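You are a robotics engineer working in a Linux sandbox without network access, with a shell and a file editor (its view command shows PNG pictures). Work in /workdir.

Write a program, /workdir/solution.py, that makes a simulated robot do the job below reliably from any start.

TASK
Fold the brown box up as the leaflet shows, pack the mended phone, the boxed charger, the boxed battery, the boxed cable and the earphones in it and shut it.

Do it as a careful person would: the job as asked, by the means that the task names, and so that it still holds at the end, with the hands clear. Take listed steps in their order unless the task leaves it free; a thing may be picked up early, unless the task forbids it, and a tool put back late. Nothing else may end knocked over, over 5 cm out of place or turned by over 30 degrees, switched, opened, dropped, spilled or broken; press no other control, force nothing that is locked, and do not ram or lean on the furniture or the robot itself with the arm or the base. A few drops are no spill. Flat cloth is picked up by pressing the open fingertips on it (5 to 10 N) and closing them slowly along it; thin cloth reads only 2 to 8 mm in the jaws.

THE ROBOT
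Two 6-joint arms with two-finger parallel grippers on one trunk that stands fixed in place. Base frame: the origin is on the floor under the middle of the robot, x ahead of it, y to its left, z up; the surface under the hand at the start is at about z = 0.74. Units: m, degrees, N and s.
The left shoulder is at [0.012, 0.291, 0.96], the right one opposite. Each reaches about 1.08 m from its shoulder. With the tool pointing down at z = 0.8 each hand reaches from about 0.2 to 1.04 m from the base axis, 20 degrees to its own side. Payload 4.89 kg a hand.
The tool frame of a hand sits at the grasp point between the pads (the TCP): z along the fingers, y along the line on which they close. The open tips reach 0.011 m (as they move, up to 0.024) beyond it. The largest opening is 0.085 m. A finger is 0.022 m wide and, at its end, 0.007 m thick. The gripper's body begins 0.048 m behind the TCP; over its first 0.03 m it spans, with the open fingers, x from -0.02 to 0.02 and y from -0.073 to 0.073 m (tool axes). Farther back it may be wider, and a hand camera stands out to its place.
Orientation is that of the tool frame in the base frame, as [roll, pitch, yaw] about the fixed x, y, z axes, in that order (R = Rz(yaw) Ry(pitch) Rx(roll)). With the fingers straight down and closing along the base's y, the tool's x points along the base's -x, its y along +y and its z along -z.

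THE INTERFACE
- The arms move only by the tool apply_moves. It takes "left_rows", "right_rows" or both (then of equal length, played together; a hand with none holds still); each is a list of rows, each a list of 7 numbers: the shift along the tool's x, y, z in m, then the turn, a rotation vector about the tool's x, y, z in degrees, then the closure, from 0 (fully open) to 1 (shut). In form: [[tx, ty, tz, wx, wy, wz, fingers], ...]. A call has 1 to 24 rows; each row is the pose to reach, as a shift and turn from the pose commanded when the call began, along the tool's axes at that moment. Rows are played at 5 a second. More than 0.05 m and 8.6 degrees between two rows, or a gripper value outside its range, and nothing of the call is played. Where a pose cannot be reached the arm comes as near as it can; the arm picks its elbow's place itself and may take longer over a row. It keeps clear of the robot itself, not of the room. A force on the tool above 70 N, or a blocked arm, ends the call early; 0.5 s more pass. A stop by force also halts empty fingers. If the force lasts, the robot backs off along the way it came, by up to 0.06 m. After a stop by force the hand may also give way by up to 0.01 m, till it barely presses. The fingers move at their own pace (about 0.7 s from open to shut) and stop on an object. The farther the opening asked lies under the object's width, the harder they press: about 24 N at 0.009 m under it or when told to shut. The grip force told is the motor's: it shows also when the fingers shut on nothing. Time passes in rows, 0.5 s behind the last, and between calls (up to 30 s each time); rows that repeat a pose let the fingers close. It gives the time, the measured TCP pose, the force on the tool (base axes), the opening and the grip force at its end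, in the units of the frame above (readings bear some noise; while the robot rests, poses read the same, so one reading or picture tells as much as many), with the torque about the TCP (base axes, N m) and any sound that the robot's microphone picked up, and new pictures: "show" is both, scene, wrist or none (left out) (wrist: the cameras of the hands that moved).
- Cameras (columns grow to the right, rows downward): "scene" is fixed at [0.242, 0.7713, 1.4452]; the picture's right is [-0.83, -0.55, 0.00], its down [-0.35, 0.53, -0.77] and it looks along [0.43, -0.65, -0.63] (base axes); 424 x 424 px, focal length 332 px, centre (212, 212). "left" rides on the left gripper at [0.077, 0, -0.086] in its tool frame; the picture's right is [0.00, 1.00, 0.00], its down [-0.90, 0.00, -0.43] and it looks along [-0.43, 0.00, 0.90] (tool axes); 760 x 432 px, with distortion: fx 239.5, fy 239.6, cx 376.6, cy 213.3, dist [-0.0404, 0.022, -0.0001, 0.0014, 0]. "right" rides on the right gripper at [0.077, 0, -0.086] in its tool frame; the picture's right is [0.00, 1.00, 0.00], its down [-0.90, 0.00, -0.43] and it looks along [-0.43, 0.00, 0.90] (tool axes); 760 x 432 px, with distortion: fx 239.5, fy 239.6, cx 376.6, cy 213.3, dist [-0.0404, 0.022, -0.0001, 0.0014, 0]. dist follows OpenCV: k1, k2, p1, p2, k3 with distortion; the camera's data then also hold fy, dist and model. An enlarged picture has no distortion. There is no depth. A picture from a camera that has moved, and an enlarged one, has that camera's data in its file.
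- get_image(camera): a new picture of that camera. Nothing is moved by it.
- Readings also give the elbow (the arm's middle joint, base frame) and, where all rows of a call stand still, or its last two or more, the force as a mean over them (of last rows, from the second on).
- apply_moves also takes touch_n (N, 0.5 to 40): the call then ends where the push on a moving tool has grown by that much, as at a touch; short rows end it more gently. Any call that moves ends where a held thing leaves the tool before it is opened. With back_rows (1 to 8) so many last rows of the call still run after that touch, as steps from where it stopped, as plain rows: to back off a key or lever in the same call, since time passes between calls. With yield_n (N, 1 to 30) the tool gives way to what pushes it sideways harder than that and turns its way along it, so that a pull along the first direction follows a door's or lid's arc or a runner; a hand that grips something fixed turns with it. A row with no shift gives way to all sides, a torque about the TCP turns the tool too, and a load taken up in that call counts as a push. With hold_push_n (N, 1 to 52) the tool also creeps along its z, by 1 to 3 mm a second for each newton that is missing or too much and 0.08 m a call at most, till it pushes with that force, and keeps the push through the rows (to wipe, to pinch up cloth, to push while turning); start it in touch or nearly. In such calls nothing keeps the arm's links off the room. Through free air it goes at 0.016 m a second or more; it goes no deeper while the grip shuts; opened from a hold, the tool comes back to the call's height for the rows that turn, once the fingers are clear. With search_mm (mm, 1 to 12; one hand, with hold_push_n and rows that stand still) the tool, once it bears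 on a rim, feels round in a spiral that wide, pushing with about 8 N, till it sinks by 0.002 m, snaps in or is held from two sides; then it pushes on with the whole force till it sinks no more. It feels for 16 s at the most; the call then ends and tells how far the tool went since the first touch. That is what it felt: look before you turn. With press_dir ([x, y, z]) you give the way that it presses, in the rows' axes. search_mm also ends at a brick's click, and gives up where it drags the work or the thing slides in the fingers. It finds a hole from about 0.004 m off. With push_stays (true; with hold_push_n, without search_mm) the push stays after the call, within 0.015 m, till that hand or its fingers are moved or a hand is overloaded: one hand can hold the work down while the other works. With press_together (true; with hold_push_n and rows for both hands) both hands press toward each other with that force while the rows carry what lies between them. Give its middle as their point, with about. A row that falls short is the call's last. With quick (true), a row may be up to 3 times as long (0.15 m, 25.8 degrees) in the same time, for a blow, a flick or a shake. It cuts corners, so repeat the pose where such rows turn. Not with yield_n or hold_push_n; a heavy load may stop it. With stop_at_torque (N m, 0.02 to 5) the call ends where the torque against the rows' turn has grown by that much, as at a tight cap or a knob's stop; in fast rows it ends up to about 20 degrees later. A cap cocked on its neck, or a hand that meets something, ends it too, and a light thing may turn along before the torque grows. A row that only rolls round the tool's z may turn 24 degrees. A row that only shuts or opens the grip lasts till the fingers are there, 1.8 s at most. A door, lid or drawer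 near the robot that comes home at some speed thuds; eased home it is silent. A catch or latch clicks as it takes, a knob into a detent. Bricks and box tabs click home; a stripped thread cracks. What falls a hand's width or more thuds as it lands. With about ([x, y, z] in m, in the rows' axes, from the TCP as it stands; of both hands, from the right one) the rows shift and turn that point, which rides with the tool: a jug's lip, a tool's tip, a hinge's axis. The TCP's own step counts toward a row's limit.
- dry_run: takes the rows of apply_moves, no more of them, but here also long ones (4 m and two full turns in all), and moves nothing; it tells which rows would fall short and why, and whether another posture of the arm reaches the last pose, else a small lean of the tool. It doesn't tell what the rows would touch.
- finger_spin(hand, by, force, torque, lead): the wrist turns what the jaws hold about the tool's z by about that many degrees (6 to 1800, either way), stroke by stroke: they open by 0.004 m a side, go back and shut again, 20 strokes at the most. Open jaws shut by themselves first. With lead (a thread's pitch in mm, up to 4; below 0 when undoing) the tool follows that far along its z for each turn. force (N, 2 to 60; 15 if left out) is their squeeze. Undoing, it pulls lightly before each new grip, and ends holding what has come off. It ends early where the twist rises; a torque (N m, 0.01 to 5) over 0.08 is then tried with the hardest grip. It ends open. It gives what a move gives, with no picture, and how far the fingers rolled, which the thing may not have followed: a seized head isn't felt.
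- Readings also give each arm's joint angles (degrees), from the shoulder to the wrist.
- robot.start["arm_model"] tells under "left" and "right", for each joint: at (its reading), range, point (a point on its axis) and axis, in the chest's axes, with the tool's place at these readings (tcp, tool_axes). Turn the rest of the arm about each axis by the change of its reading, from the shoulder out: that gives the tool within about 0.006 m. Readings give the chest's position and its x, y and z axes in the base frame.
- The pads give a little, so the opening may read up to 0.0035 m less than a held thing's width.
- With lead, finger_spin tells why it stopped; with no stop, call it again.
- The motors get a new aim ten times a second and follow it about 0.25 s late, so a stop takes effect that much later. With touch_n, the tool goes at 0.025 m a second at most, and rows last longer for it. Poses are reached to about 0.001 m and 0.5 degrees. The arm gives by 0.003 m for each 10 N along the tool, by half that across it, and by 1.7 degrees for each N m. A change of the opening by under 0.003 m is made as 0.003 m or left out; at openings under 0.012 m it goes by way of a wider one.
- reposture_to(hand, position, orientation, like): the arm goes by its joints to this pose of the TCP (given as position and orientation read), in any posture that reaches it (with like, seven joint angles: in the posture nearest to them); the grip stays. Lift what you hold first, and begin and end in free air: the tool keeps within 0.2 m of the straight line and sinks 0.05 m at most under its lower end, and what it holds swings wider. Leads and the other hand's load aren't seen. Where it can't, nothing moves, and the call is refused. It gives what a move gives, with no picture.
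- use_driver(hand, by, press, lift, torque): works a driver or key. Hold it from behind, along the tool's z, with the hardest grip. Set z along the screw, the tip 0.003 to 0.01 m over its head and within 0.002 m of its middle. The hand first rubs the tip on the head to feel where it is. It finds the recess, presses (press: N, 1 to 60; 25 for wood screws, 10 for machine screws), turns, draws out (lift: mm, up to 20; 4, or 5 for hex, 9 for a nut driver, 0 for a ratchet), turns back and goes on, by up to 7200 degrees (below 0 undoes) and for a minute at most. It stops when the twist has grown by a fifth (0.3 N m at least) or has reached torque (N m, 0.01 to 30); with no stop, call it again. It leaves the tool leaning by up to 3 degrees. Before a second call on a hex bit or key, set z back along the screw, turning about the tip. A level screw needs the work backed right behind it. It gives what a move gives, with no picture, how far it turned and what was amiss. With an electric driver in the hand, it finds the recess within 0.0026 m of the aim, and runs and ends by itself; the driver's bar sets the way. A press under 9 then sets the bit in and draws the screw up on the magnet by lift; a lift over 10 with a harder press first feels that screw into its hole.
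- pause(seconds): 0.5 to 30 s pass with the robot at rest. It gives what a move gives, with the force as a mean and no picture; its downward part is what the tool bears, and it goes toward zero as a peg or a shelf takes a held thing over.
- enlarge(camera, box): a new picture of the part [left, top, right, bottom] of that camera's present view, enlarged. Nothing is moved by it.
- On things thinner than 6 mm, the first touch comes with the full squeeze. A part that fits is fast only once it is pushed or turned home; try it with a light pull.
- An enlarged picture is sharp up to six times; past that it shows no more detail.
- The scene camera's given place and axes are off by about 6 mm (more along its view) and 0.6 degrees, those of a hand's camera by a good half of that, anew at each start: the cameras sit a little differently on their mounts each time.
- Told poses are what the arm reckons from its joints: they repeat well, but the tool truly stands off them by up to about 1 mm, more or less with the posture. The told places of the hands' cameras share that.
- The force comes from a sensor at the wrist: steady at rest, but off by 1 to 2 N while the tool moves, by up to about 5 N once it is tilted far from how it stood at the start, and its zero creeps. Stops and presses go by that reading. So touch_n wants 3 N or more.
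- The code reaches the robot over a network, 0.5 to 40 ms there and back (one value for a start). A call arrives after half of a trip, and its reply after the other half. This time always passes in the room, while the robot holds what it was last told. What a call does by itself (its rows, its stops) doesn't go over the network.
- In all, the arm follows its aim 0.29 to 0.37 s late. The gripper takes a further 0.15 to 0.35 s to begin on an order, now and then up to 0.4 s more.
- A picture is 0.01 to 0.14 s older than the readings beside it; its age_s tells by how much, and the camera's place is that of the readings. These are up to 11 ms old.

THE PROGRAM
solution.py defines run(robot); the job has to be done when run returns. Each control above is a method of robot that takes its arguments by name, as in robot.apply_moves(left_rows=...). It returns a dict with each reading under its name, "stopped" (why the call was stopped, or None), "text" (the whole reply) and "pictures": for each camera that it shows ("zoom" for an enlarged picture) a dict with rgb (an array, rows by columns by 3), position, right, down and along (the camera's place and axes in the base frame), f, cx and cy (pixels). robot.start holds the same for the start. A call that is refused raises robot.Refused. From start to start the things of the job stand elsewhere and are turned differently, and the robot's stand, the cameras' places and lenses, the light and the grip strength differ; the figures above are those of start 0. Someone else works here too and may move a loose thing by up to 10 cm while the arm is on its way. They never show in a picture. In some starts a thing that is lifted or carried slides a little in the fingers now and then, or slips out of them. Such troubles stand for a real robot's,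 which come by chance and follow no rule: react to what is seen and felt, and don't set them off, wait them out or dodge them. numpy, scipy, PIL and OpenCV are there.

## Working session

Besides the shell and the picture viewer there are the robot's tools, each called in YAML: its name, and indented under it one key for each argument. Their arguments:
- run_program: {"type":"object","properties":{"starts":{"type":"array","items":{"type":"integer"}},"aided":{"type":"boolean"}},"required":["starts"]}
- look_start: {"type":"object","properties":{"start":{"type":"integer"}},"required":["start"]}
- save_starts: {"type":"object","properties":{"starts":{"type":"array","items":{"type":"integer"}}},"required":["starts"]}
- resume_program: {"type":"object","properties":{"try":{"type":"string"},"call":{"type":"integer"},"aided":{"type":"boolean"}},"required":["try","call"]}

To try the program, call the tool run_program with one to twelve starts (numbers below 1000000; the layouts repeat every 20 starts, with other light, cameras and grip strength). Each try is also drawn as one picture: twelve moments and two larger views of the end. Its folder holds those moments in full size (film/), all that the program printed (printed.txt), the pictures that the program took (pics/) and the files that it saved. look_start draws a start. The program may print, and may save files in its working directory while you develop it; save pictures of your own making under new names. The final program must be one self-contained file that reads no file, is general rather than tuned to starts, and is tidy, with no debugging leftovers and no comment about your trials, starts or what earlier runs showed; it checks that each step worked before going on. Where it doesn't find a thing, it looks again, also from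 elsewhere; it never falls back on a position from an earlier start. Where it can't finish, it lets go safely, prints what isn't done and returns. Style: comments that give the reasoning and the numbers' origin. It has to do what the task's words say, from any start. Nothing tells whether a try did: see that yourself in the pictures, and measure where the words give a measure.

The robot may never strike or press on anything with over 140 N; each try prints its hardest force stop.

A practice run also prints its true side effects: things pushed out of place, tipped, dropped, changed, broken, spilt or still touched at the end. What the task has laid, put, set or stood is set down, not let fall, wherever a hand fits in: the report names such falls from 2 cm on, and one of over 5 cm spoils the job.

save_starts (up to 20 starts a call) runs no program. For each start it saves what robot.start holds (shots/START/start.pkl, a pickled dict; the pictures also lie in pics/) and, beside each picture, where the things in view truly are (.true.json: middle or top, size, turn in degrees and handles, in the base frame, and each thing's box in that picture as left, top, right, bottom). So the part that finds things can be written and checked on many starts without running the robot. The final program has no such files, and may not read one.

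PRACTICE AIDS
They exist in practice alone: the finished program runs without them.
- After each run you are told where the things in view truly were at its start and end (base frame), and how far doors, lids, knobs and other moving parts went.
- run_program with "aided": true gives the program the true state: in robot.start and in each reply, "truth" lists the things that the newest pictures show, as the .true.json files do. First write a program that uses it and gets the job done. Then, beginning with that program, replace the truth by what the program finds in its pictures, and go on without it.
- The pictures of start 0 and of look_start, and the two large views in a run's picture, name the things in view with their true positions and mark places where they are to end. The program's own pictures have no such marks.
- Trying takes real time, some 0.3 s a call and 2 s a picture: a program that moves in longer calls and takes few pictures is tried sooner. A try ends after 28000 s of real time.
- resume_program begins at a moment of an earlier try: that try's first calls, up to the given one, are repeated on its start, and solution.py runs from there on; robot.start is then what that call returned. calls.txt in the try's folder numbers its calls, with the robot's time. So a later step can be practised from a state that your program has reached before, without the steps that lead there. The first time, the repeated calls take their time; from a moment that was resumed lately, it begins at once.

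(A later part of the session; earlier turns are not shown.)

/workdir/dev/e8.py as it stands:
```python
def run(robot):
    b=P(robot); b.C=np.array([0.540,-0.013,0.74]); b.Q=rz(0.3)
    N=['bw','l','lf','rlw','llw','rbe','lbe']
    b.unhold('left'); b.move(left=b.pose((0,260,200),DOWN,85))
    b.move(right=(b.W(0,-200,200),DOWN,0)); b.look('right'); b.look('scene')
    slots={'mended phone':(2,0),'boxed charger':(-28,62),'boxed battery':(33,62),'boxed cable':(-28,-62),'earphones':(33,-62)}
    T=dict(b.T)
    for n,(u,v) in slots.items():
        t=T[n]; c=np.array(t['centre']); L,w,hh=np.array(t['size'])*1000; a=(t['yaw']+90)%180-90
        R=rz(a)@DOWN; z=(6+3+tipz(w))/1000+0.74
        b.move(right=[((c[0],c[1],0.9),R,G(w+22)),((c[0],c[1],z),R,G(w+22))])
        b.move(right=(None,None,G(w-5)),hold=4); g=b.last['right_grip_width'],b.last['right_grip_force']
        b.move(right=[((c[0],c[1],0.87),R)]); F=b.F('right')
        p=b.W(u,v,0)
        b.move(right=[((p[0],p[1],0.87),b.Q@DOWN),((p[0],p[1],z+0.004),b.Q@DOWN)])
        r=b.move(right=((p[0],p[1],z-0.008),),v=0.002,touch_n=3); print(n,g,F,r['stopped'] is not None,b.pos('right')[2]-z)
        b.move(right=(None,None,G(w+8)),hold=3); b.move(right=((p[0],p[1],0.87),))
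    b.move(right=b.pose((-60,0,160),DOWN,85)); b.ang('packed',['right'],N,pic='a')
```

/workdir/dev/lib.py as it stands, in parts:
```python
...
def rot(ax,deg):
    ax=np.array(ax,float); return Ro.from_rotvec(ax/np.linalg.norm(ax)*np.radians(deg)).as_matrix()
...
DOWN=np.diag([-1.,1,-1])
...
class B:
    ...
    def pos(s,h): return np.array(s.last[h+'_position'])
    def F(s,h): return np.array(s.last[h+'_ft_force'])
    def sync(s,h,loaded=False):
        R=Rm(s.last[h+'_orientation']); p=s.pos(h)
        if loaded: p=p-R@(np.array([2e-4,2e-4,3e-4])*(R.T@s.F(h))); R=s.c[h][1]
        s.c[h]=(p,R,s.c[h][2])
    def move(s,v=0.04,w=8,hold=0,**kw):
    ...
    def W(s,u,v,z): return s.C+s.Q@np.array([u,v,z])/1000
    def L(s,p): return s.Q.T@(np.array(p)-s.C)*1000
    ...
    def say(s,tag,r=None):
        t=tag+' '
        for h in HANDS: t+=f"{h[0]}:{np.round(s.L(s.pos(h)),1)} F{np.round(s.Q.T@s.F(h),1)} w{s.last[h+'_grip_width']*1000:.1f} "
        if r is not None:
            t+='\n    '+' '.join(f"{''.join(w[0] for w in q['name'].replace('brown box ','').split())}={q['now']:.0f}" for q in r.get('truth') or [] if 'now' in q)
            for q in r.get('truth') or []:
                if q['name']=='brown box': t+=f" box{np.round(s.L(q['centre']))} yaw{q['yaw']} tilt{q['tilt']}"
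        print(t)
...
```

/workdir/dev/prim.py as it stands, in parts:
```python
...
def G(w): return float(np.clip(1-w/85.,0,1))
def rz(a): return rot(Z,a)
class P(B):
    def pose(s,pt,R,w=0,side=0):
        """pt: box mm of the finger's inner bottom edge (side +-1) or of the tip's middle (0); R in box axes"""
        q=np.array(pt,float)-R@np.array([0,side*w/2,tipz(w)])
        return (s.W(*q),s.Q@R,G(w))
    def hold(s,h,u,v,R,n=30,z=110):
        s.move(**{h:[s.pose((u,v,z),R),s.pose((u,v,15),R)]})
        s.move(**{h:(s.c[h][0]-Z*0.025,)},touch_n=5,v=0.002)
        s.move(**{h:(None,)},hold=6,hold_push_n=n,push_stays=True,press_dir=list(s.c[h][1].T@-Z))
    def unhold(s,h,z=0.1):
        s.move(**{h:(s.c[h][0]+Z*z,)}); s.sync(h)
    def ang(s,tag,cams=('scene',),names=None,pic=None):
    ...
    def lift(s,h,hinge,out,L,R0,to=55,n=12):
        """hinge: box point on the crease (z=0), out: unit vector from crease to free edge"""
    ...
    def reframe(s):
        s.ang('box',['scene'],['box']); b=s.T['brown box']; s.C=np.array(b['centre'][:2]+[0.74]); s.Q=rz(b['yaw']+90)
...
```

resume_program:
  try: "033_start12"
  call: 304
  aided: true

```text
start 12: the program ran to its end; ended at 599 s after 28 calls; force stops 0; side effects: none; picture: runs/034_start12/film.png
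truly, at the start (base frame, m): brown box middle [0.599, -0.018, 0.741], turned -88.0 degrees; mended phone middle [0.53, -0.305, 0.754], turned -103.0 degrees; brown box inside top [0.601, -0.018, 0.743], turned -88.0 degrees; boxed charger middle [0.623, -0.305, 0.758], turned -110.0 degrees; boxed battery middle [0.595, -0.406, 0.754], turned -101.0 degrees; boxed cable middle [0.71, -0.329, 0.755], turned -104.0 degrees; earphones middle [0.682, -0.43, 0.755], turned -112.0 degrees; brown box left side middle [0.593, 0.116, 0.741], turned to 0.0 degrees (shut 90.0, open 0.0); brown box left front ear middle [0.487, 0.112, 0.741], turned to 0.0 degrees (shut 90.0, open 0.0); brown box front wall middle [0.495, -0.022, 0.741], turned to -0.0 degrees (shut 90.0, open 0.0); brown box wall top middle [0.469, -0.023, 0.741], turned to -0.0 degrees (shut 90.0, open 0.0); brown box left back ear middle [0.697, 0.121, 0.741], turned to 0.0 degrees (shut 90.0, open 0.0); brown box inner wall middle [0.444, -0.024, 0.741], turned to -0.0 degrees (shut 90.0, open 0.0); brown box back wall middle [0.703, -0.013, 0.741], turned to -0.0 degrees (shut 90.0, open 0.0); small black mat middle [0.613, -0.359, 0.743], turned -106.0 degrees; brown box right side middle [0.605, -0.152, 0.741], turned to 0.0 degrees (shut 90.0, open 0.0)
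truly, at the end (base frame, m): brown box middle [0.539, -0.014, 0.741], turned -90.0 degrees; mended phone middle [0.542, -0.014, 0.751], turned 180.0 degrees; brown box inside top [0.54, -0.014, 0.743], turned -90.0 degrees; boxed charger middle [0.516, 0.046, 0.755], turned 180.0 degrees; boxed battery middle [0.574, 0.047, 0.751], turned 179.0 degrees; boxed cable middle [0.511, -0.076, 0.752], turned 179.0 degrees; earphones middle [0.573, -0.077, 0.752], turned 180.0 degrees; brown box wall top middle [0.46, -0.014, 0.787], turned to 90.3 degrees (shut 90.0, open 0.0); brown box front wall middle [0.457, -0.014, 0.764], turned to 89.4 degrees (shut 90.0, open 0.0); brown box inner wall middle [0.464, -0.014, 0.764], turned to 88.8 degrees (shut 90.0, open 0.0); brown box right front ear middle [0.46, -0.097, 0.764], turned to 89.6 degrees (shut 90.0, open 0.0); brown box left front ear middle [0.461, 0.069, 0.764], turned to 89.6 degrees (shut 90.0, open 0.0); brown box left side middle [0.54, 0.097, 0.764], turned to 90.1 degrees (shut 90.0, open 0.0); brown box lid flap middle [0.6, -0.015, 0.919], turned to 97.6 degrees (shut 90.0, open 0.0); brown box left lid wing middle [0.617, 0.089, 0.85], turned to 99.3 degrees (shut 90.0, open 0.0); brown box right side middle [0.538, -0.126, 0.764], turned to 90.1 degrees (shut 90.0, open 0.0)
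truly, parts that move: brown box left side turns from 90 (shut) to 0 (open) degrees: 0 at the start, 0 to 90.1 on the way, 90.1 at the end; brown box left front ear turns from 90 (shut) to 0 (open) degrees: 0 at the start, 0 to 89.6 on the way, 89.6 at the end; brown box front wall turns from 90 (shut) to 0 (open) degrees: -0 at the start, -0 to 89.5 on the way, 89.4 at the end; brown box wall top turns from 90 (shut) to 0 (open) degrees: -0 at the start, -0 to 91.1 on the way, 90.3 at the end; brown box left back ear turns from 90 (shut) to 0 (open) degrees: 0 at the start, 0 to 86 on the way, 86 at the end; brown box inner wall turns from 90 (shut) to 0 (open) degrees: -0 at the start, -0 to 89.5 on the way, 88.8 at the end; brown box back wall turns from 90 (shut) to 0 (open) degrees: -0 at the start, -0 to 40.9 on the way, 40.9 at the end; brown box right side turns from 90 (shut) to 0 (open) degrees: 0 at the start, 0 to 90.1 on the way, 90.1 at the end
pinch l:[-78.1  64.9  42.4] F[2.1 1.  3.3] w9.7 r:[205.8 -29.1 124.2] F[-0.2 -0.1 -0.6] w85.1 
bw l:[-78.2  64.9  42.4] F[2.  1.6 2.9] w9.7 r:[ 46.9 -29.4 193.3] F[ 1.1 -0.3 -0.1] w85.1 
bw box=([-0.0, -1.0, 1.0], -90.0, 0) lf=97.4 l=5.5 rlw=96.6 llw=98.9
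45 l:[-78.3  64.9  42.4] F[1.1 1.9 3.1] w9.7 r:[-54.5 -30.  153.9] F[ 2.  -0.2  0.4] w85.1 
45 box=([-0.0, -1.0, 2.0], -90.0, 0) lf=97.4 l=42.8 llw=99.1 rlw=96.6
70 l:[-78.  157.1 133.9] F[ 2.   0.6 -1.3] w30.4 r:[-86.8 -29.6 104.5] F[ 1.  -0.2  0.7] w85.1 
   box=([-1.0, -1.0, 1.0], -90.0, 0) lf=97.4 l=68.4 llw=99.3 rlw=96.6
78 l:[-78.  157.1 133.9] F[ 2.1  0.5 -1.5] w30.4 r:[-92.1 -29.8  86.4] F[ 0.1 -0.   0.9] w85.1 
   box=([-1.0, -1.0, 1.0], -90.0, 0) lf=97.4 l=76.7 rlw=96.6 llw=99.3
84 l:[-78.  157.1 133.9] F[ 1.8  0.5 -1.5] w30.4 r:[-94.2 -29.9  72.4] F[-0.2 -0.1  0.8] w85.1 
   box=([-1.0, -1.0, 1.0], -90.0, 0) lf=97.4 l=83.1 rlw=96.6 llw=99.3
90 l:[-78.  157.1 133.9] F[ 1.9  0.4 -1.6] w30.4 r:[-95.1 -29.9  58.7] F[0.  0.4 0.7] w85.1 
   box=([-1.0, -1.0, 1.0], -90.0, 0) lf=97.4 l=89.2 rlw=96.6 llw=99.3
press l:[-78.1 157.1 134. ] F[ 2.1  0.5 -1.5] w30.4 r:[-92.4 -30.   48.9] F[ 4.2 -2.5 14.7] w86.5 
   box=([-1.0, -1.0, 1.0], -90.0, 0) lf=97.7 l=92.0 rlw=96.6
free box=([-1.0, -1.0, 1.0], -90.0, 0) lf=97.6 llw=99.3 rlw=96.6
later box=([-1.0, -1.0, 1.0], -90.0, 0) lf=97.6 llw=99.3 rlw=96.6
```

```bash
cd /workdir && python3 -c "
from PIL import Image
a=Image.open('runs/034_start12/a_left.png');b=Image.open('runs/034_start12/b_left.png')
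c=Image.new('RGB',(1520,432));c.paste(a,(0,0));c.paste(b,(760,0));c.save('pics/t.png')"; cat runs/034_start12/calls.txt | tail -30 | tr '\n' ';'
```

```text
303 542.5 s apply_moves;304 542.5 s get_image;305 542.5 s get_image;306 547.6 s apply_moves;307 551.5 s apply_moves;308 553.5 s apply_moves;309 557.6 s apply_moves;310 557.6 s enlarge;311 557.6 s get_image;312 560.3 s apply_moves;313 560.3 s enlarge;314 560.3 s get_image;315 562.6 s apply_moves;316 564.1 s apply_moves;317 567.1 s apply_moves;318 567.1 s get_image;319 568.8 s apply_moves;320 568.8 s get_image;321 570.5 s apply_moves;322 570.5 s get_image;323 572.1 s apply_moves;324 572.2 s get_image;325 575.0 s apply_moves;326 575.1 s get_image;327 578.0 s apply_moves;328 578.0 s get_image;329 578.2 s enlarge;330 598.8 s pause;331 598.8 s get_image;332 598.9 s enlarge;
```

View /workdir/pics/t.png

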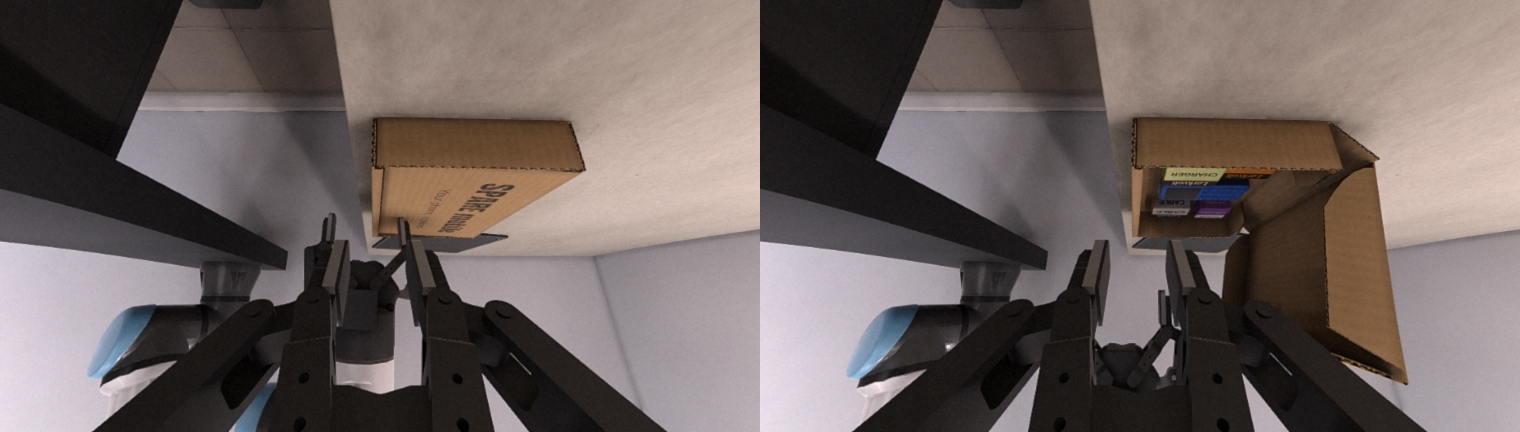

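```bash
cd /workdir && cat >> dev/prim.py <<'E'
    def fold2(s,h,hinge,out,L,R0,n,peak,name,wait=7):
        hinge=np.array(hinge,float); out=np.array(out,float)
        R,side=s.lift(h,hinge,out,L,R0,to=35,n=n)
        def pt(d,z): return s.pose(hinge+out*d+Z*z,R,85,side)
        s.move(**{h:[pt(L+9,L*0.55)]},v=0.01); s.sync(h); a0=13
        s.move(**{h:[pt(L+9,4.5)]})
        r=s.move(**{h:pt(L-8,4.5)},v=0.002,touch_n=3)
        tip=s.L(s.pos(h))+R@np.array([0,side*42.5,9.6]); d=(tip-hinge)@out
        hinge=hinge+out*(d-L*np.cos(np.radians(a0))-0.4)
        way=[]; top=L*0.62
        for a in np.radians(np.arange(a0,81,6)): way.append(pt(L*np.cos(a)+1.5*np.sin(a)-1.5,max(4.5,min(L*(np.sin(a)-np.sin(np.radians(a0)))+4.5-3*np.sin(a),top))))
        if peak>150: way+=[pt(-L*0.44,top),pt(-L*0.73,top*0.86),pt(-L*0.78,L*0.2)]; back=[pt(-L*0.67,L*0.67)]
        else: a=np.radians(peak); way+=[pt((top-1.5)/np.tan(a)+1.5/np.sin(a),top)]; back=[]
        s.move(**{h:way},v=0.008,hold=1); s.r.pause(seconds=wait); s.ang(f'{d:.1f} peak',[h],[name])
        s.move(**{h:back+[pt(28,L*0.7),pt(28,70)]},v=0.012); s.sync(h); s.ang('rest',[h],[name])
    def backup(b,lean):
        def q(bw,w,back=0,l=3):
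            R=rot(Y,-(bw+l))@rot(X,-lean)@rot(Y,5+20*bw/90)@DOWN
            return (b.W(*(onlid(bw,l,70,34*np.cos(np.radians(lean)))+[0,-107+34*np.sin(np.radians(lean)),0]-R[:,2]*back)),b.Q@R,G(w))
        b.move(right=[q(0,30,80,0),q(0,30,0,0)]); b.move(right=q(0,0,0,0),hold=4); b.say('grip')
        b.move(right=[q(a,0) for a in np.linspace(0,87,16)[1:]]); b.say('up'); b.r.pause(seconds=7)
        b.move(right=[q(a,0,l=0) for a in np.linspace(87,48,8)[1:]])
        b.move(right=q(48,30,l=0),hold=3); b.move(right=q(48,30,80,l=0))
def onlid(bw,l,s,n):
    a=np.radians([bw,bw+l,bw+l+90]); d=lambda a:np.array([np.cos(a),0,np.sin(a)])
    return np.array([81.5,0,1.5])+45.3*d(a[0])+s*d(a[1])+n*d(a[2])
E
cat > dev/e10.py <<'E'
def run(robot):
    b=P(robot); b.C=np.array([0.541,-0.017,0.74]); b.Q=rz(2.3)
    RL=rot(X,-25)@rz(-90)@DOWN; RR=rot(X,25)@rz(90)@DOWN
    N=['bw','l','lf','rlw','llw','box']
    b.hold('left',200,60,RL)
    b.fold2('right',(212,-107,0),-Y,35,DOWN,14,130,'rlw')
    b.unhold('left'); b.move(left=b.pose((200,200,150),DOWN,85))
    b.hold('right',200,-40,RR,z=80)
    b.fold2('left',(212,107,0),Y,35,DOWN,14,110,'llw')
    b.unhold('right'); b.move(right=b.pose((220,-150,150),rz(90)@DOWN,85))
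    b.hold('left',225,55,RL,z=80); b.reframe()
    b.fold2('right',(280.3,-20,0),X,36.7,rz(90)@DOWN,16,170,'lf')
    b.unhold('left'); b.hold('left',-10,60,RL,z=100); b.reframe()
    b.backup(b.T['right lid wing']['now']-90); b.ang('bw',['right','scene'],N)
    b.unhold('left'); b.move(right=b.pose((100,-100,230),rz(90)@DOWN,85))
E
cat dev/lib.py dev/prim.py dev/e10.py > solution.py; sed -n 146,158p runs/025_start12/calls.txt | tr '\n' ';'
```

```text
146 247.9 s get_image;147 249.2 s apply_moves;148 250.4 s apply_moves;149 251.7 s apply_moves;150 254.2 s apply_moves;151 255.6 s apply_moves;152 257.7 s apply_moves;153 258.9 s apply_moves;154 258.9 s enlarge;155 261.9 s apply_moves;156 263.9 s apply_moves;157 265.9 s apply_moves;158 269.4 s apply_moves;
```

resume_program:
  try: "025_start12"
  call: 154
  aided: true

```text
start 12: the program ran to its end; ended at 414 s after 67 calls; force stops 0; side effects: none; picture: runs/035_start12/film.png
truly, at the start (base frame, m): brown box middle [0.599, -0.018, 0.741], turned -88.0 degrees; mended phone middle [0.53, -0.305, 0.754], turned -103.0 degrees; brown box inside top [0.601, -0.018, 0.743], turned -88.0 degrees; boxed charger middle [0.623, -0.305, 0.758], turned -110.0 degrees; boxed battery middle [0.595, -0.406, 0.754], turned -101.0 degrees; boxed cable middle [0.71, -0.329, 0.755], turned -104.0 degrees; earphones middle [0.682, -0.43, 0.755], turned -112.0 degrees; brown box left side middle [0.593, 0.116, 0.741], turned to 0.0 degrees (shut 90.0, open 0.0); brown box left front ear middle [0.487, 0.112, 0.741], turned to 0.0 degrees (shut 90.0, open 0.0); brown box front wall middle [0.495, -0.022, 0.741], turned to -0.0 degrees (shut 90.0, open 0.0); brown box wall top middle [0.469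, -0.023, 0.741], turned to -0.0 degrees (shut 90.0, open 0.0); brown box left back ear middle [0.697, 0.121, 0.741], turned to 0.0 degrees (shut 90.0, open 0.0); brown box inner wall middle [0.444, -0.024, 0.741], turned to -0.0 degrees (shut 90.0, open 0.0); brown box back wall middle [0.703, -0.013, 0.741], turned to -0.0 degrees (shut 90.0, open 0.0); small black mat middle [0.613, -0.359, 0.743], turned -106.0 degrees; brown box right side middle [0.605, -0.152, 0.741], turned to 0.0 degrees (shut 90.0, open 0.0)
truly, at the end (base frame, m): brown box middle [0.54, -0.014, 0.741], turned -89.0 degrees; mended phone middle [0.53, -0.305, 0.754], turned -103.0 degrees; brown box inside top [0.542, -0.014, 0.743], turned -89.0 degrees; boxed charger middle [0.623, -0.305, 0.758], turned -110.0 degrees; boxed battery middle [0.595, -0.406, 0.754], turned -101.0 degrees; boxed cable middle [0.71, -0.329, 0.755], turned -104.0 degrees; earphones middle [0.682, -0.43, 0.755], turned -112.0 degrees; brown box left side middle [0.539, 0.097, 0.764], turned to 90.1 degrees (shut 90.0, open 0.0); brown box wall top middle [0.462, -0.016, 0.786], turned to 90.9 degrees (shut 90.0, open 0.0); brown box left back ear middle [0.619, 0.073, 0.764], turned to 86.1 degrees (shut 90.0, open 0.0); brown box inner wall middle [0.466, -0.015, 0.764], turned to 88.2 degrees (shut 90.0, open 0.0); brown box front wall middle [0.458, -0.016, 0.764], turned to 89.4 degrees (shut 90.0, open 0.0); brown box right lid wing middle [0.706, -0.125, 0.837], turned to 70.8 degrees (shut 90.0, open 0.0); brown box back wall middle [0.639, -0.013, 0.757], turned to 41.6 degrees (shut 90.0, open 0.0); brown box lid flap middle [0.756, -0.011, 0.885], turned to 98.4 degrees (shut 90.0, open 0.0);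 brown box left lid wing middle [0.704, 0.104, 0.835], turned to 57.1 degrees (shut 90.0, open 0.0)
truly, parts that move: brown box left side turns from 90 (shut) to 0 (open) degrees: 0 at the start, 0 to 90.1 on the way, 90.1 at the end; brown box left front ear turns from 90 (shut) to 0 (open) degrees: 0 at the start, 0 to 89.6 on the way, 89.6 at the end; brown box front wall turns from 90 (shut) to 0 (open) degrees: -0 at the start, -0 to 89.5 on the way, 89.4 at the end; brown box wall top turns from 90 (shut) to 0 (open) degrees: -0 at the start, -0 to 92 on the way, 90.9 at the end; brown box left back ear turns from 90 (shut) to 0 (open) degrees: 0 at the start, 0 to 89.5 on the way, 86.1 at the end; brown box inner wall turns from 90 (shut) to 0 (open) degrees: -0 at the start, -0 to 88.6 on the way, 88.2 at the end; brown box back wall turns from 90 (shut) to 0 (open) degrees: -0 at the start, -0.2 to 89.3 on the way, 41.6 at the end; brown box right side turns from 90 (shut) to 0 (open) degrees: 0 at the start, 0 to 90.1 on the way, 90.1 at the end
34.4 peak rlw=121.2
rest rlw=70.8
SHORT left 0.0062 []
35.6 peak llw=99.0
rest llw=57.1
SHORT right 0.0064 []
box box=([2.0, -1.0, 2.0], -88.0, 0)
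31.4 peak lf=165.8
rest lf=98.4
SHORT left 0.0058 []
box box=([-2.0, 4.0, 1.0], -89.0, 0)
grip l:[-8.9 66.2 28.5] F[-5.   1.9 29.9] w0.0 r:[ 196.6 -116.9   34. ] F[-1.6  2.5  0.2] w2.8 
up l:[-9.  65.7 28.5] F[-4.8  0.4 29.2] w0.0 r:[  52.5 -118.9  122.7] F[ 7.3 -1.  11.3] w3.2 
bw box=([-1.0, -1.0, 1.0], -89.0, 0) rlw=70.8 bw=41.6
```

```bash
cd /workdir && cat > dev/e9.py <<'E'
def run(robot):
    b=P(robot); b.C=np.array([0.540,-0.014,0.74]); b.Q=rz(1.0)
    N=['bw','l','lf','rlw','llw','box']
    R0=rz(90)@DOWN; side=np.sign(R0[:,1]@X); h='right'
    def pt(p,v=-30): return b.pose(np.array(p)+[0,v,0],R0,85,side)
    def corner(bw): return onlid(bw,0,155,-0.2)
    b.move(right=[pt(corner(41)+[15,0,70]),pt(corner(41)+[15,0,-18])])
    RH=rot(X,-45)@rz(-90)@DOWN
    p=np.array([-78,65,42.])
    b.move(left=[(b.W(*(p-RH[:,2]*110)),b.Q@RH,G(30)),(b.W(*p),b.Q@RH,G(30))]); b.move(left=(None,None,G(6)),hold=4)
    b.move(right=[pt(corner(a)+[0,0,-18]) for a in np.linspace(41,88,9)],v=0.02)
    def face(l): return pt(onlid(90,l,135,-1.5))
    def A(t): b.ang(f'{t} {np.round(b.Q.T@b.F(h),1)}',['left'],N)
    b.move(right=[face(l) for l in np.linspace(0,25,6)],v=0.02); A(25)
    for l1,l2 in ((25,35),(35,42),(42,50)):
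        b.move(right=[face(l) for l in np.linspace(l1,l2,4)[1:]],v=0.01,touch_n=25); A(l2)
    b.move(left=(None,None,G(30)),hold=3); b.move(left=(b.W(*(p-RH[:,2]*130)),))
    for l1,l2 in ((50,60),(60,70),(70,80),(80,90)):
        r=b.move(right=[face(l) for l in np.linspace(l1,l2,6)[1:]],v=0.01,touch_n=25); A(l2)
        if r['stopped']: break
    b.ang('  ',['left'],N,pic='a')
    b.move(right=(b.c[h][0]+Z*0.1,),v=0.01); b.ang('free',['left','scene'],N,pic='b')
    robot.pause(seconds=20); b.ang('later',['left','scene'],N)
E
cat dev/lib.py dev/prim.py dev/e9.py > solution.py; tail -1 runs/035_start12/calls.txt
```

```text
221 413.6 s apply_moves
```

resume_program:
  try: "035_start12"
  call: 221
  aided: true

```text
start 12: the program ran to its end; ended at 464 s after 30 calls; force stops 0; side effects: parcel lid is still touched; parcel flap is still touched; picture: runs/036_start12/film.png
truly, at the start (base frame, m): brown box middle [0.599, -0.018, 0.741], turned -88.0 degrees; mended phone middle [0.53, -0.305, 0.754], turned -103.0 degrees; brown box inside top [0.601, -0.018, 0.743], turned -88.0 degrees; boxed charger middle [0.623, -0.305, 0.758], turned -110.0 degrees; boxed battery middle [0.595, -0.406, 0.754], turned -101.0 degrees; boxed cable middle [0.71, -0.329, 0.755], turned -104.0 degrees; earphones middle [0.682, -0.43, 0.755], turned -112.0 degrees; brown box left side middle [0.593, 0.116, 0.741], turned to 0.0 degrees (shut 90.0, open 0.0); brown box left front ear middle [0.487, 0.112, 0.741], turned to 0.0 degrees (shut 90.0, open 0.0); brown box front wall middle [0.495, -0.022, 0.741], turned to -0.0 degrees (shut 90.0, open 0.0); brown box wall top middle [0.469, -0.023, 0.741], turned to -0.0 degrees (shut 90.0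, open 0.0); brown box left back ear middle [0.697, 0.121, 0.741], turned to 0.0 degrees (shut 90.0, open 0.0); brown box inner wall middle [0.444, -0.024, 0.741], turned to -0.0 degrees (shut 90.0, open 0.0); brown box back wall middle [0.703, -0.013, 0.741], turned to -0.0 degrees (shut 90.0, open 0.0); small black mat middle [0.613, -0.359, 0.743], turned -106.0 degrees; brown box right side middle [0.605, -0.152, 0.741], turned to 0.0 degrees (shut 90.0, open 0.0)
truly, at the end (base frame, m): brown box middle [0.448, 0.005, 0.741], turned -104.0 degrees; mended phone middle [0.53, -0.305, 0.754], turned -103.0 degrees; brown box inside top [0.449, 0.005, 0.743], turned -104.0 degrees; boxed charger middle [0.623, -0.305, 0.758], turned -110.0 degrees; boxed battery middle [0.595, -0.406, 0.754], turned -101.0 degrees; boxed cable middle [0.71, -0.329, 0.755], turned -104.0 degrees; earphones middle [0.682, -0.43, 0.755], turned -112.0 degrees; brown box lid middle [0.492, -0.006, 0.828], turned to 83.3 degrees (shut 90.0, open 0.0); brown box lid flap middle [0.428, 0.01, 0.859], turned to 106.9 degrees (shut 90.0, open 0.0); brown box right lid wing middle [0.454, -0.121, 0.821], turned to 38.7 degrees (shut 90.0, open 0.0); brown box left lid wing middle [0.514, 0.113, 0.822], turned to 36.2 degrees (shut 90.0, open 0.0); brown box right side middle [0.42, -0.103, 0.764], turned to 89.3 degrees (shut 90.0, open 0.0); brown box right back ear middle [0.503, -0.098, 0.764], turned to 87.2 degrees (shut 90.0, open 0.0); brown box wall top middle [0.371, 0.025, 0.787], turned to 89.5 degrees (shut 90.0, open 0.0); brown box left side middle [0.475, 0.113, 0.764], turned to 90.2 degrees (shut 90.0, open 0.0); brown box right front ear middle [0.351, -0.056, 0.764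], turned to 89.6 degrees (shut 90.0, open 0.0)
truly, parts that move: brown box left side turns from 90 (shut) to 0 (open) degrees: 0 at the start, 0 to 90.2 on the way, 90.2 at the end; brown box left front ear turns from 90 (shut) to 0 (open) degrees: 0 at the start, 0 to 89.7 on the way, 89.6 at the end; brown box front wall turns from 90 (shut) to 0 (open) degrees: -0 at the start, -0 to 90.2 on the way, 89.4 at the end; brown box wall top turns from 90 (shut) to 0 (open) degrees: -0 at the start, -0 to 91.1 on the way, 89.5 at the end; brown box left back ear turns from 90 (shut) to 0 (open) degrees: 0 at the start, 0 to 90.1 on the way, 90.1 at the end; brown box inner wall turns from 90 (shut) to 0 (open) degrees: -0 at the start, -0 to 89.6 on the way, 89.6 at the end; brown box back wall turns from 90 (shut) to 0 (open) degrees: -0 at the start, -0.2 to 89.3 on the way, 40.5 at the end; brown box right side turns from 90 (shut) to 0 (open) degrees: 0 at the start, 0 to 90.1 on the way, 89.3 at the end
25 [ 1.5 -0.   0.6] box=([-1.0, -1.0, 2.0], -89.0, 0) lf=98.4 l=23.1 rlw=70.8 llw=57.1
35 [ 1.4 -0.5  0.6] box=([-1.0, -1.0, 2.0], -89.0, 0) lf=98.4 l=33.0 rlw=70.8 llw=57.1
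42 [ 1.1 -0.2  0.8] box=([-1.0, -1.0, 2.0], -89.0, 0) lf=98.4 l=40.0 llw=57.1 rlw=70.8
50 [ 8.1  0.3 13.2] box=([-2.0, -1.0, 2.0], -89.0, 1) lf=98.4 l=43.4 llw=57.1 rlw=66.4
60 [1.2 1.5 7.2] box=([-94.0, 28.0, 2.0], -108.0, 0) lf=98.2 l=59.9 rlw=58.2 llw=45.6 bw=54.0
70 [0.1 1.2 4.6] box=([-97.0, 25.0, 2.0], -106.0, 0) lf=98.2 l=81.2 rlw=58.2 llw=45.6 bw=47.1
80 [0.1 1.8 5.8] box=([-96.0, 25.0, 1.0], -107.0, 0) l=100.1 lf=113.0 rlw=50.6 llw=45.6 bw=43.2
90 [-1.4  1.8 24. ] box=([-96.0, 25.0, 2.0], -107.0, 0) l=112.2 lf=120.9 rlw=16.9 llw=18.6 bw=40.5
   box=([-96.0, 25.0, 2.0], -107.0, 0) l=112.2 lf=120.9 rlw=16.8 llw=18.5 bw=40.5
STOP stopped in row 4 (right hand): the held thing left the tool; the commanded pose is now the
free box=([-92.0, 21.0, 1.0], -104.0, 0) l=83.3 lf=107.0 rlw=38.7 llw=36.1
later box=([-92.0, 21.0, 1.0], -104.0, 0) l=83.3 lf=106.9 rlw=38.7 llw=36.2
```

```bash
cd /workdir && python3 - <<'E'
s=open('dev/e8.py').read()
s=s.replace("b.C=np.array([0.540,-0.013,0.74]); b.Q=rz(0.3)","b.C=np.array([0.540,-0.014,0.74]); b.Q=rz(1.0)").replace("b.unhold('left'); ","").replace("; print(n,g,F,r['stopped'] is not None,b.pos('right')[2]-z)","")
s=s.replace("    b.move(right=b.pose((-60,0,160),DOWN,85)); b.ang('packed',['right'],N,pic='a')\n","")
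s+='''    R0=rz(90)@DOWN; side=np.sign(R0[:,1]@X); h='right'; N=['bw','l','lf','rlw','llw','box']
    def pt(p,v=-30): return b.pose(np.array(p)+[0,v,0],R0,85,side)
    def corner(bw): return onlid(bw,0,155,-0.2)
    b.move(right=[pt((40,0,220)),pt(corner(41)+[15,0,70]),pt(corner(41)+[15,0,-18])])
    RH=rot(X,-45)@rz(-90)@DOWN
    p=np.array([-78,65,42.])
    b.move(left=[(b.W(*(p-RH[:,2]*110)),b.Q@RH,G(30)),(b.W(*p),b.Q@RH,G(30))]); b.move(left=(None,None,G(6)),hold=4)
    b.move(right=[pt(corner(a)+[0,0,-18]) for a in np.linspace(41,88,9)],v=0.02)
    def face(l): return pt(onlid(90,l,135,-1.5))
    def A(t,pic=None): b.ang(f'{t} L{np.round(b.Q.T@b.F("left"),1)} R{np.round(b.Q.T@b.F("right"),1)}',['left','scene'],N,pic)
    b.move(right=[face(l) for l in np.linspace(0,35,8)],v=0.02); A(35)
    b.move(left=(None,None,G(30)),hold=3); b.move(left=(b.W(*(p-RH[:,2]*130)),)); A('free')
    def V(sg,l,v,up=0):
        R=rot(Y,90-l)@rot(X,-30*sg)@DOWN
        return b.pose(onlid(90,l,115,23.5-up)+[0,sg*v,0],R,50,sg*np.sign(R[1,1]))
    b.move(left=[(b.W(-40,220,220),),V(1,35,135,60),V(1,35,135)]); A('L')
    b.move(right=[(b.c[h][0]+[0.01,0,0.06],),(b.W(0,-180,240),),V(-1,35,135,60),V(-1,35,135)]); A('R')
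    b.move(left=V(1,35,104),right=V(-1,35,104),v=0.005,hold=1); A('in','a')
    for l1,l2 in ((35,45),(45,55),(55,64)):
        r=b.move(left=[V(1,l,104) for l in np.linspace(l1,l2,4)[1:]],right=[V(-1,l,104) for l in np.linspace(l1,l2,4)[1:]],v=0.005,touch_n=8); A(l2)
    b.move(left=V(1,64,125),right=V(-1,64,125),v=0.005,hold=1); A('out','b')
'''
open('dev/e11.py','w').write(s)
E
cat dev/lib.py dev/prim.py dev/e11.py > solution.py
```

```text
(no output)
```

resume_program:
  try: "035_start12"
  call: 221
  aided: true

```text
start 12: the program ran to its end; ended at 538 s after 72 calls; force stops 0; side effects: parcel lid is still touched; picture: runs/037_start12/film.png
truly, at the start (base frame, m): brown box middle [0.599, -0.018, 0.741], turned -88.0 degrees; mended phone middle [0.53, -0.305, 0.754], turned -103.0 degrees; brown box inside top [0.601, -0.018, 0.743], turned -88.0 degrees; boxed charger middle [0.623, -0.305, 0.758], turned -110.0 degrees; boxed battery middle [0.595, -0.406, 0.754], turned -101.0 degrees; boxed cable middle [0.71, -0.329, 0.755], turned -104.0 degrees; earphones middle [0.682, -0.43, 0.755], turned -112.0 degrees; brown box left side middle [0.593, 0.116, 0.741], turned to 0.0 degrees (shut 90.0, open 0.0); brown box left front ear middle [0.487, 0.112, 0.741], turned to 0.0 degrees (shut 90.0, open 0.0); brown box front wall middle [0.495, -0.022, 0.741], turned to -0.0 degrees (shut 90.0, open 0.0); brown box wall top middle [0.469, -0.023, 0.741], turned to -0.0 degrees (shut 90.0, open 0.0); brown box left back ear middle [0.697, 0.121, 0.741], turned to 0.0 degrees (shut 90.0, open 0.0); brown box inner wall middle [0.444, -0.024, 0.741], turned to -0.0 degrees (shut 90.0, open 0.0); brown box back wall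 middle [0.703, -0.013, 0.741], turned to -0.0 degrees (shut 90.0, open 0.0); small black mat middle [0.613, -0.359, 0.743], turned -106.0 degrees; brown box right side middle [0.605, -0.152, 0.741], turned to 0.0 degrees (shut 90.0, open 0.0)
truly, at the end (base frame, m): brown box middle [0.529, -0.018, 0.741], turned -88.0 degrees; earphones middle [0.682, -0.43, 0.755], turned -112.0 degrees; brown box right lid wing middle [0.535, -0.126, 0.811], turned to 87.7 degrees (shut 90.0, open 0.0); brown box left lid wing middle [0.529, 0.09, 0.811], turned to 87.7 degrees (shut 90.0, open 0.0); brown box left side middle [0.525, 0.093, 0.764], turned to 90.0 degrees (shut 90.0, open 0.0); brown box right side middle [0.532, -0.13, 0.764], turned to 90.1 degrees (shut 90.0, open 0.0); brown box lid middle [0.543, -0.018, 0.824], turned to 59.9 degrees (shut 90.0, open 0.0); brown box lid flap middle [0.47, -0.02, 0.845], turned to 98.3 degrees (shut 90.0, open 0.0); brown box left back ear middle [0.604, 0.07, 0.764], turned to 90.0 degrees (shut 90.0, open 0.0); brown box wall top middle [0.45, -0.02, 0.787], turned to 90.1 degrees (shut 90.0, open 0.0); brown box inner wall middle [0.454, -0.02, 0.764], turned to 89.0 degrees (shut 90.0, open 0.0); brown box front wall middle [0.447, -0.021, 0.764], turned to 89.4 degrees (shut 90.0, open 0.0); brown box back wall middle [0.61, -0.016, 0.764], turned to 90.5 degrees (shut 90.0, open 0.0); small black mat middle [0.613, -0.359, 0.743], turned -106.0 degrees
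truly, parts that move: brown box left side turns from 90 (shut) to 0 (open) degrees: 0 at the start, 0 to 90.1 on the way, 90 at the end; brown box left front ear turns from 90 (shut) to 0 (open) degrees: 0 at the start, 0 to 89.6 on the way, 89.6 at the end; brown box front wall turns from 90 (shut) to 0 (open) degrees: -0 at the start, -0 to 89.8 on the way, 89.4 at the end; brown box wall top turns from 90 (shut) to 0 (open) degrees: -0 at the start, -0 to 91.3 on the way, 90.1 at the end; brown box left back ear turns from 90 (shut) to 0 (open) degrees: 0 at the start, 0 to 90.1 on the way, 90 at the end; brown box inner wall turns from 90 (shut) to 0 (open) degrees: -0 at the start, -0 to 89.4 on the way, 89 at the end; brown box back wall turns from 90 (shut) to 0 (open) degrees: -0 at the start, -0 to 90.5 on the way, 90.5 at the end; brown box right side turns from 90 (shut) to 0 (open) degrees: 0 at the start, 0 to 90.1 on the way, 90.1 at the end
STOP stopped in row 13 (right hand): the arm was blocked; the commanded pose is now the measure
35 L[1.2 0.3 3.1] R[ 1.1 -0.5  0.4] box=([-1.0, -1.0, 1.0], -89.0, 0) lf=98.4 l=33.0 rlw=70.8 llw=57.1
free L[ 1.4 -0.1 -1.2] R[ 1.1 -0.9  0.2] box=([-2.0, -2.0, 1.0], -89.0, 0) lf=98.4 l=32.4 llw=57.1 rlw=70.8
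L L[ 2.2 -0.8  0.3] R[ 0.2 -0.3 -0.7] box=([-6.0, -2.0, 1.0], -91.0, 0) lf=98.3 llw=57.1 l=32.1 rlw=70.8
R L[ 1.9 -0.5  0. ] R[-0.7 -0.5 -2.2] box=([-9.0, -2.0, 1.0], -89.0, 0) llw=57.1 rlw=70.8 l=29.9 lf=98.3 bw=90.5
in L[ 1.1  3.8 -1.2] R[-0.1 -4.6 -1.2] box=([-12.0, -5.0, 1.0], -89.0, 0) llw=84.6 rlw=106.2 l=28.5 lf=98.3 bw=90.5
45 L[0.6 2.3 1.6] R[-1.9 -4.2 -0.4] box=([-12.0, -5.0, 1.0], -89.0, 0) llw=85.9 rlw=106.5 l=39.4 lf=98.3 bw=90.4
55 L[ 0.4  1.5 -0.5] R[ 0.3 -2.7  0.7] box=([-11.0, -4.0, 1.0], -88.0, 0) llw=87.4 rlw=106.7 l=50.2 lf=98.3
64 L[1.4 2.  0.5] R[-0.2 -3.3 -0.2] box=([-11.0, -4.0, 1.0], -88.0, 0) llw=87.7 rlw=106.0 l=59.8 lf=98.3
out L[ 1.3 -0.   0. ] R[-0.4  0.2 -1. ] box=([-11.0, -4.0, 1.0], -88.0, 0) rlw=87.7 llw=87.7 l=59.9 lf=98.3
```

```bash
cd /workdir && cat > dev/e12.py <<'E'
def run(robot):
    b=P(robot); b.C=np.array([0.529,-0.018,0.74]); b.Q=rz(1.8)
    N=['bw','l','lf','rlw','llw','box']
    def A(t,pic=None): b.ang(f'{t} L{np.round(b.Q.T@b.F("left"),1)} R{np.round(b.Q.T@b.F("right"),1)}',['left','scene'],N,pic)
    def V(sg,l,v,up=0):
        R=rot(Y,90-l)@rot(X,-30*sg)@DOWN
        return b.pose(onlid(90,l,115,23.5-up)+[0,sg*v,0],R,50,sg*np.sign(R[1,1]))
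    b.move(right=V(-1,62,135,60)); b.move(left=V(1,62,135,60),v=0.01); A('free')
    b.move(left=(b.W(-20,200,170),b.Q@rot(X,-45)@rz(-90)@DOWN,0))
    R0=rz(90)@DOWN; side=np.sign(R0[:,1]@X); h='right'
    def face(l,up=0): return b.pose(onlid(90,l,135,-1.5-up)+[0,0,0],R0,85,side)
    b.move(right=[(b.W(-80,-100,220),b.Q@R0,0),face(40)])
    for l1,l2 in ((40,60),(60,75),(75,85),(85,91)):
        r=b.move(right=[face(l) for l in np.linspace(l1,l2,5)[1:]],v=0.01,touch_n=25); A(l2)
    robot.pause(seconds=7)
    b.move(right=(b.c[h][0]+Z*0.1,),v=0.01); A('free','b')
    robot.pause(seconds=20); A('later')
E
cat dev/lib.py dev/prim.py dev/e12.py > solution.py; tail -1 runs/037_start12/calls.txt
```

```text
293 538.0 s enlarge
```

resume_program:
  try: "037_start12"
  call: 293
  aided: true

```text
start 12: the program ran to its end; ended at 585 s after 26 calls; force stops 0; side effects: none; picture: runs/038_start12/film.png
truly, at the start (base frame, m): brown box middle [0.599, -0.018, 0.741], turned -88.0 degrees; mended phone middle [0.53, -0.305, 0.754], turned -103.0 degrees; brown box inside top [0.601, -0.018, 0.743], turned -88.0 degrees; boxed charger middle [0.623, -0.305, 0.758], turned -110.0 degrees; boxed battery middle [0.595, -0.406, 0.754], turned -101.0 degrees; boxed cable middle [0.71, -0.329, 0.755], turned -104.0 degrees; earphones middle [0.682, -0.43, 0.755], turned -112.0 degrees; brown box left side middle [0.593, 0.116, 0.741], turned to 0.0 degrees (shut 90.0, open 0.0); brown box left front ear middle [0.487, 0.112, 0.741], turned to 0.0 degrees (shut 90.0, open 0.0); brown box front wall middle [0.495, -0.022, 0.741], turned to -0.0 degrees (shut 90.0, open 0.0); brown box wall top middle [0.469, -0.023, 0.741], turned to -0.0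 degrees (shut 90.0, open 0.0); brown box left back ear middle [0.697, 0.121, 0.741], turned to 0.0 degrees (shut 90.0, open 0.0); brown box inner wall middle [0.444, -0.024, 0.741], turned to -0.0 degrees (shut 90.0, open 0.0); brown box back wall middle [0.703, -0.013, 0.741], turned to -0.0 degrees (shut 90.0, open 0.0); small black mat middle [0.613, -0.359, 0.743], turned -106.0 degrees; brown box right side middle [0.605, -0.152, 0.741], turned to 0.0 degrees (shut 90.0, open 0.0)
truly, at the end (base frame, m): brown box middle [0.539, -0.015, 0.741], turned -89.0 degrees; mended phone middle [0.54, -0.013, 0.751], turned -179.0 degrees; brown box inside top [0.541, -0.015, 0.743], turned -89.0 degrees; boxed charger middle [0.515, 0.046, 0.755], turned -179.0 degrees; boxed battery middle [0.572, 0.048, 0.751], turned -179.0 degrees; boxed cable middle [0.672, -0.28, 0.755], turned -119.0 degrees; earphones middle [0.682, -0.43, 0.755], turned -112.0 degrees; brown box wall top middle [0.461, -0.016, 0.787], turned to 90.2 degrees (shut 90.0, open 0.0); brown box front wall middle [0.457, -0.016, 0.764], turned to 89.4 degrees (shut 90.0, open 0.0); brown box inner wall middle [0.464, -0.016, 0.764], turned to 88.9 degrees (shut 90.0, open 0.0); brown box left side middle [0.537, 0.097, 0.764], turned to 90.1 degrees (shut 90.0, open 0.0); brown box right side middle [0.541, -0.126, 0.764], turned to 90.1 degrees (shut 90.0, open 0.0); brown box left back ear middle [0.617, 0.073, 0.764], turned to 86.1 degrees (shut 90.0, open 0.0); brown box left lid wing middle [0.702, 0.105, 0.835], turned to 57.1 degrees (shut 90.0, open 0.0); brown box right back ear middle [0.62, -0.099, 0.764], turned to 87.3 degrees (shut 90.0, open 0.0); brown box back wall middle [0.638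, -0.013, 0.756], turned to 41.3 degrees (shut 90.0, open 0.0)
truly, parts that move: brown box left side turns from 90 (shut) to 0 (open) degrees: 0 at the start, 0 to 90.1 on the way, 90.1 at the end; brown box left front ear turns from 90 (shut) to 0 (open) degrees: 0 at the start, 0 to 0 on the way, 0 at the end; brown box front wall turns from 90 (shut) to 0 (open) degrees: -0 at the start, -0 to 89.6 on the way, 89.4 at the end; brown box wall top turns from 90 (shut) to 0 (open) degrees: -0 at the start, -0 to 91.2 on the way, 90.2 at the end; brown box left back ear turns from 90 (shut) to 0 (open) degrees: 0 at the start, 0 to 86.1 on the way, 86.1 at the end; brown box inner wall turns from 90 (shut) to 0 (open) degrees: -0 at the start, -0 to 89.4 on the way, 88.9 at the end; brown box back wall turns from 90 (shut) to 0 (open) degrees: -0 at the start, -0 to 41.6 on the way, 41.3 at the end; brown box right side turns from 90 (shut) to 0 (open) degrees: 0 at the start, 0 to 90.1 on the way, 90.1 at the end
free L[ 1.6 -0.2 -0.5] R[-0.2 -0.4 -1.7] box=([10.0, 3.0, 1.0], -89.0, 0) rlw=70.8 llw=57.1
60 L[ 1.4  0.3 -1. ] R[-0.1 -0.6 -0.3] box=([10.0, 3.0, 1.0], -89.0, 0) bw=41.3 llw=57.1
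75 L[ 1.3  0.4 -1.2] R[ 0.1 -0.3  0.3] box=([10.0, 3.0, 1.0], -89.0, 0) bw=41.3 llw=57.1
85 L[ 1.2  0.2 -1.2] R[ 0.1 -0.3 -0.1] box=([10.0, 3.0, 1.0], -89.0, 0) bw=41.3 llw=57.1
91 L[ 1.4  0.3 -1.3] R[ 0.1 -0.3 -0.1] box=([10.0, 3.0, 1.0], -89.0, 0) bw=41.3 llw=57.1
free L[ 1.3  0.2 -1.2] R[-0.2 -0.3 -1.1] box=([10.0, 3.0, 1.0], -89.0, 0) llw=57.1 bw=41.3
later L[ 1.3  0.2 -1.2] R[-0.2 -0.3 -1.1] box=([10.0, 3.0, 1.0], -89.0, 0) llw=57.1 bw=41.3
```

View /workdir/runs/037_start12/film.png

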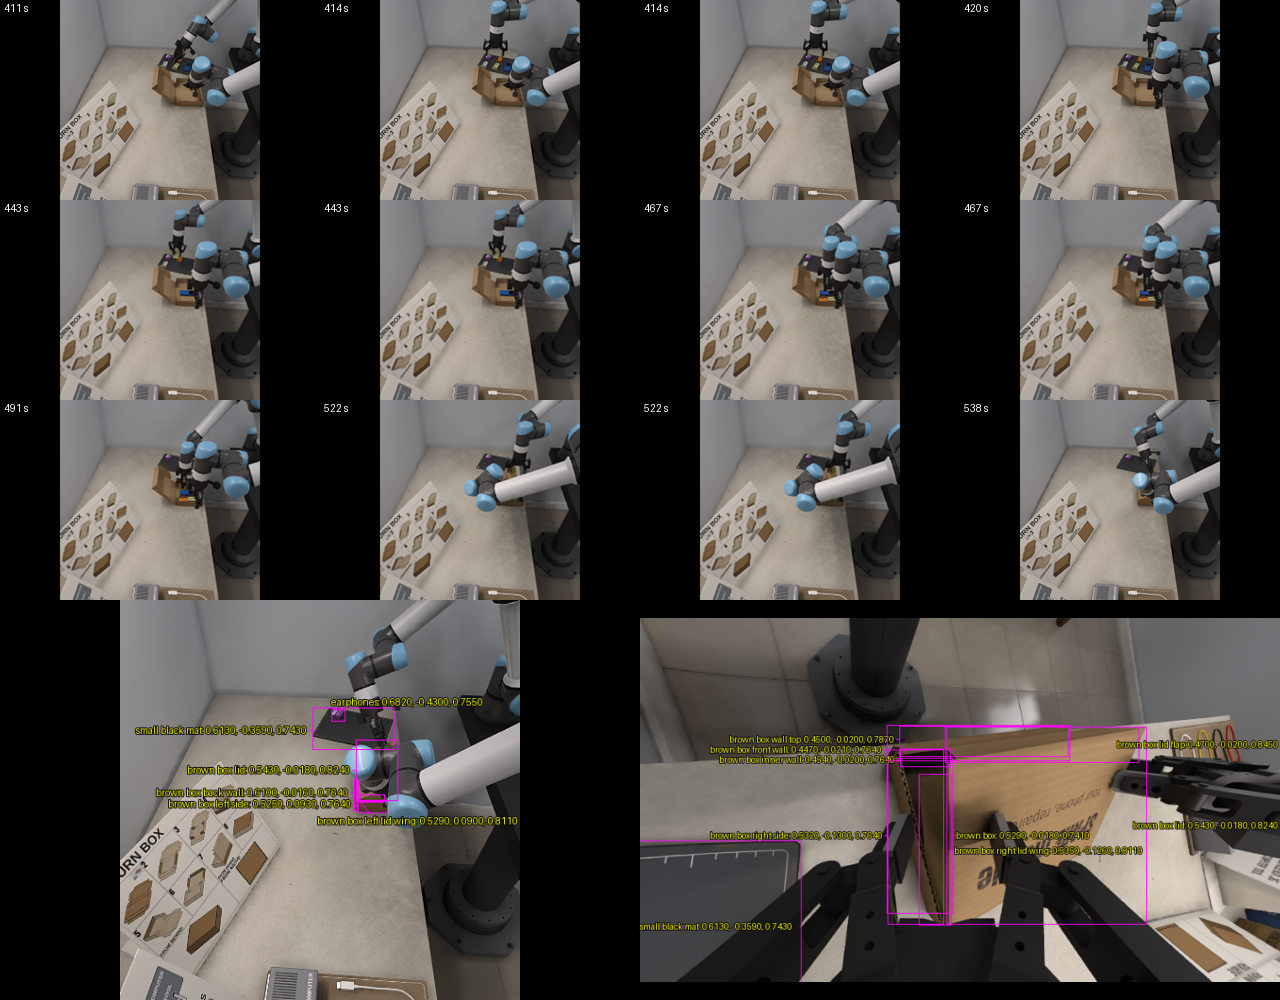

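```bash
cd /workdir && sed -n 222,268p runs/037_start12/calls.txt | awk '{printf "%s:%s ",$1,$2}'; echo; sed -n 262,304p runs/033_start12/calls.txt | awk '{printf "%s:%s ",$1,$2}'; ls runs/037_start12/film runs/033_start12/film; python3 -c "
from PIL import Image
import glob
f=sorted(glob.glob('runs/037_start12/film/*'))
print(len(f),Image.open(f[0]).size)
c=Image.new('RGB',(424*3,424))
for i,k in enumerate((4,6,8)): c.paste(Image.open(f[k]).resize((424,424)),(424*i,0))
c.save('pics/t.png')"
```

```text
222:413.6 223:416.7 224:419.7 225:419.7 226:419.8 227:424.1 228:426.4 229:427.6 230:430.9 231:432.8 232:434.6 233:435.9 234:439.1 235:441.4 236:442.6 237:445.9 238:447.6 239:449.5 240:450.8 241:454.6 242:456.9 243:458.1 244:461.8 245:463.5 246:465.4 247:466.6 248:470.3 249:472.6 250:473.8 251:477.1 252:478.7 253:480.6 254:481.8 255:484.9 256:487.4 257:488.2 258:491.5 259:493.4 260:495.2 261:496.5 262:501.3 263:505.2 264:507.5 265:511.5 266:513.8 267:513.8 268:513.8 
262:458.4 263:459.7 264:462.8 265:464.4 266:464.4 267:464.5 268:468.1 269:470.1 270:471.4 271:474.8 272:476.5 273:478.4 274:479.6 275:482.9 276:485.2 277:486.4 278:490.6 279:492.3 280:494.2 281:495.4 282:499.3 283:501.6 284:502.8 285:506.5 286:508.2 287:510.1 288:511.3 289:515.0 290:517.0 291:518.3 292:521.5 293:523.2 294:524.8 295:526.1 296:529.5 297:531.8 298:533.0 299:536.3 300:537.9 301:540.0 302:541.2 303:542.5 304:542.5 runs/033_start12/film:
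00_434s.png
01_457s.png
02_457s.png
03_458s.png
04_458s.png
05_464s.png
06_464s.png
07_491s.png
08_491s.png
09_517s.png
10_517s.png
11_542s.png

runs/037_start12/film:
00_411s.png
01_414s.png
02_414s.png
03_420s.png
04_443s.png
05_443s.png
06_467s.png
07_467s.png
08_491s.png
09_522s.png
10_522s.png
11_538s.png
12 (640, 400)
```

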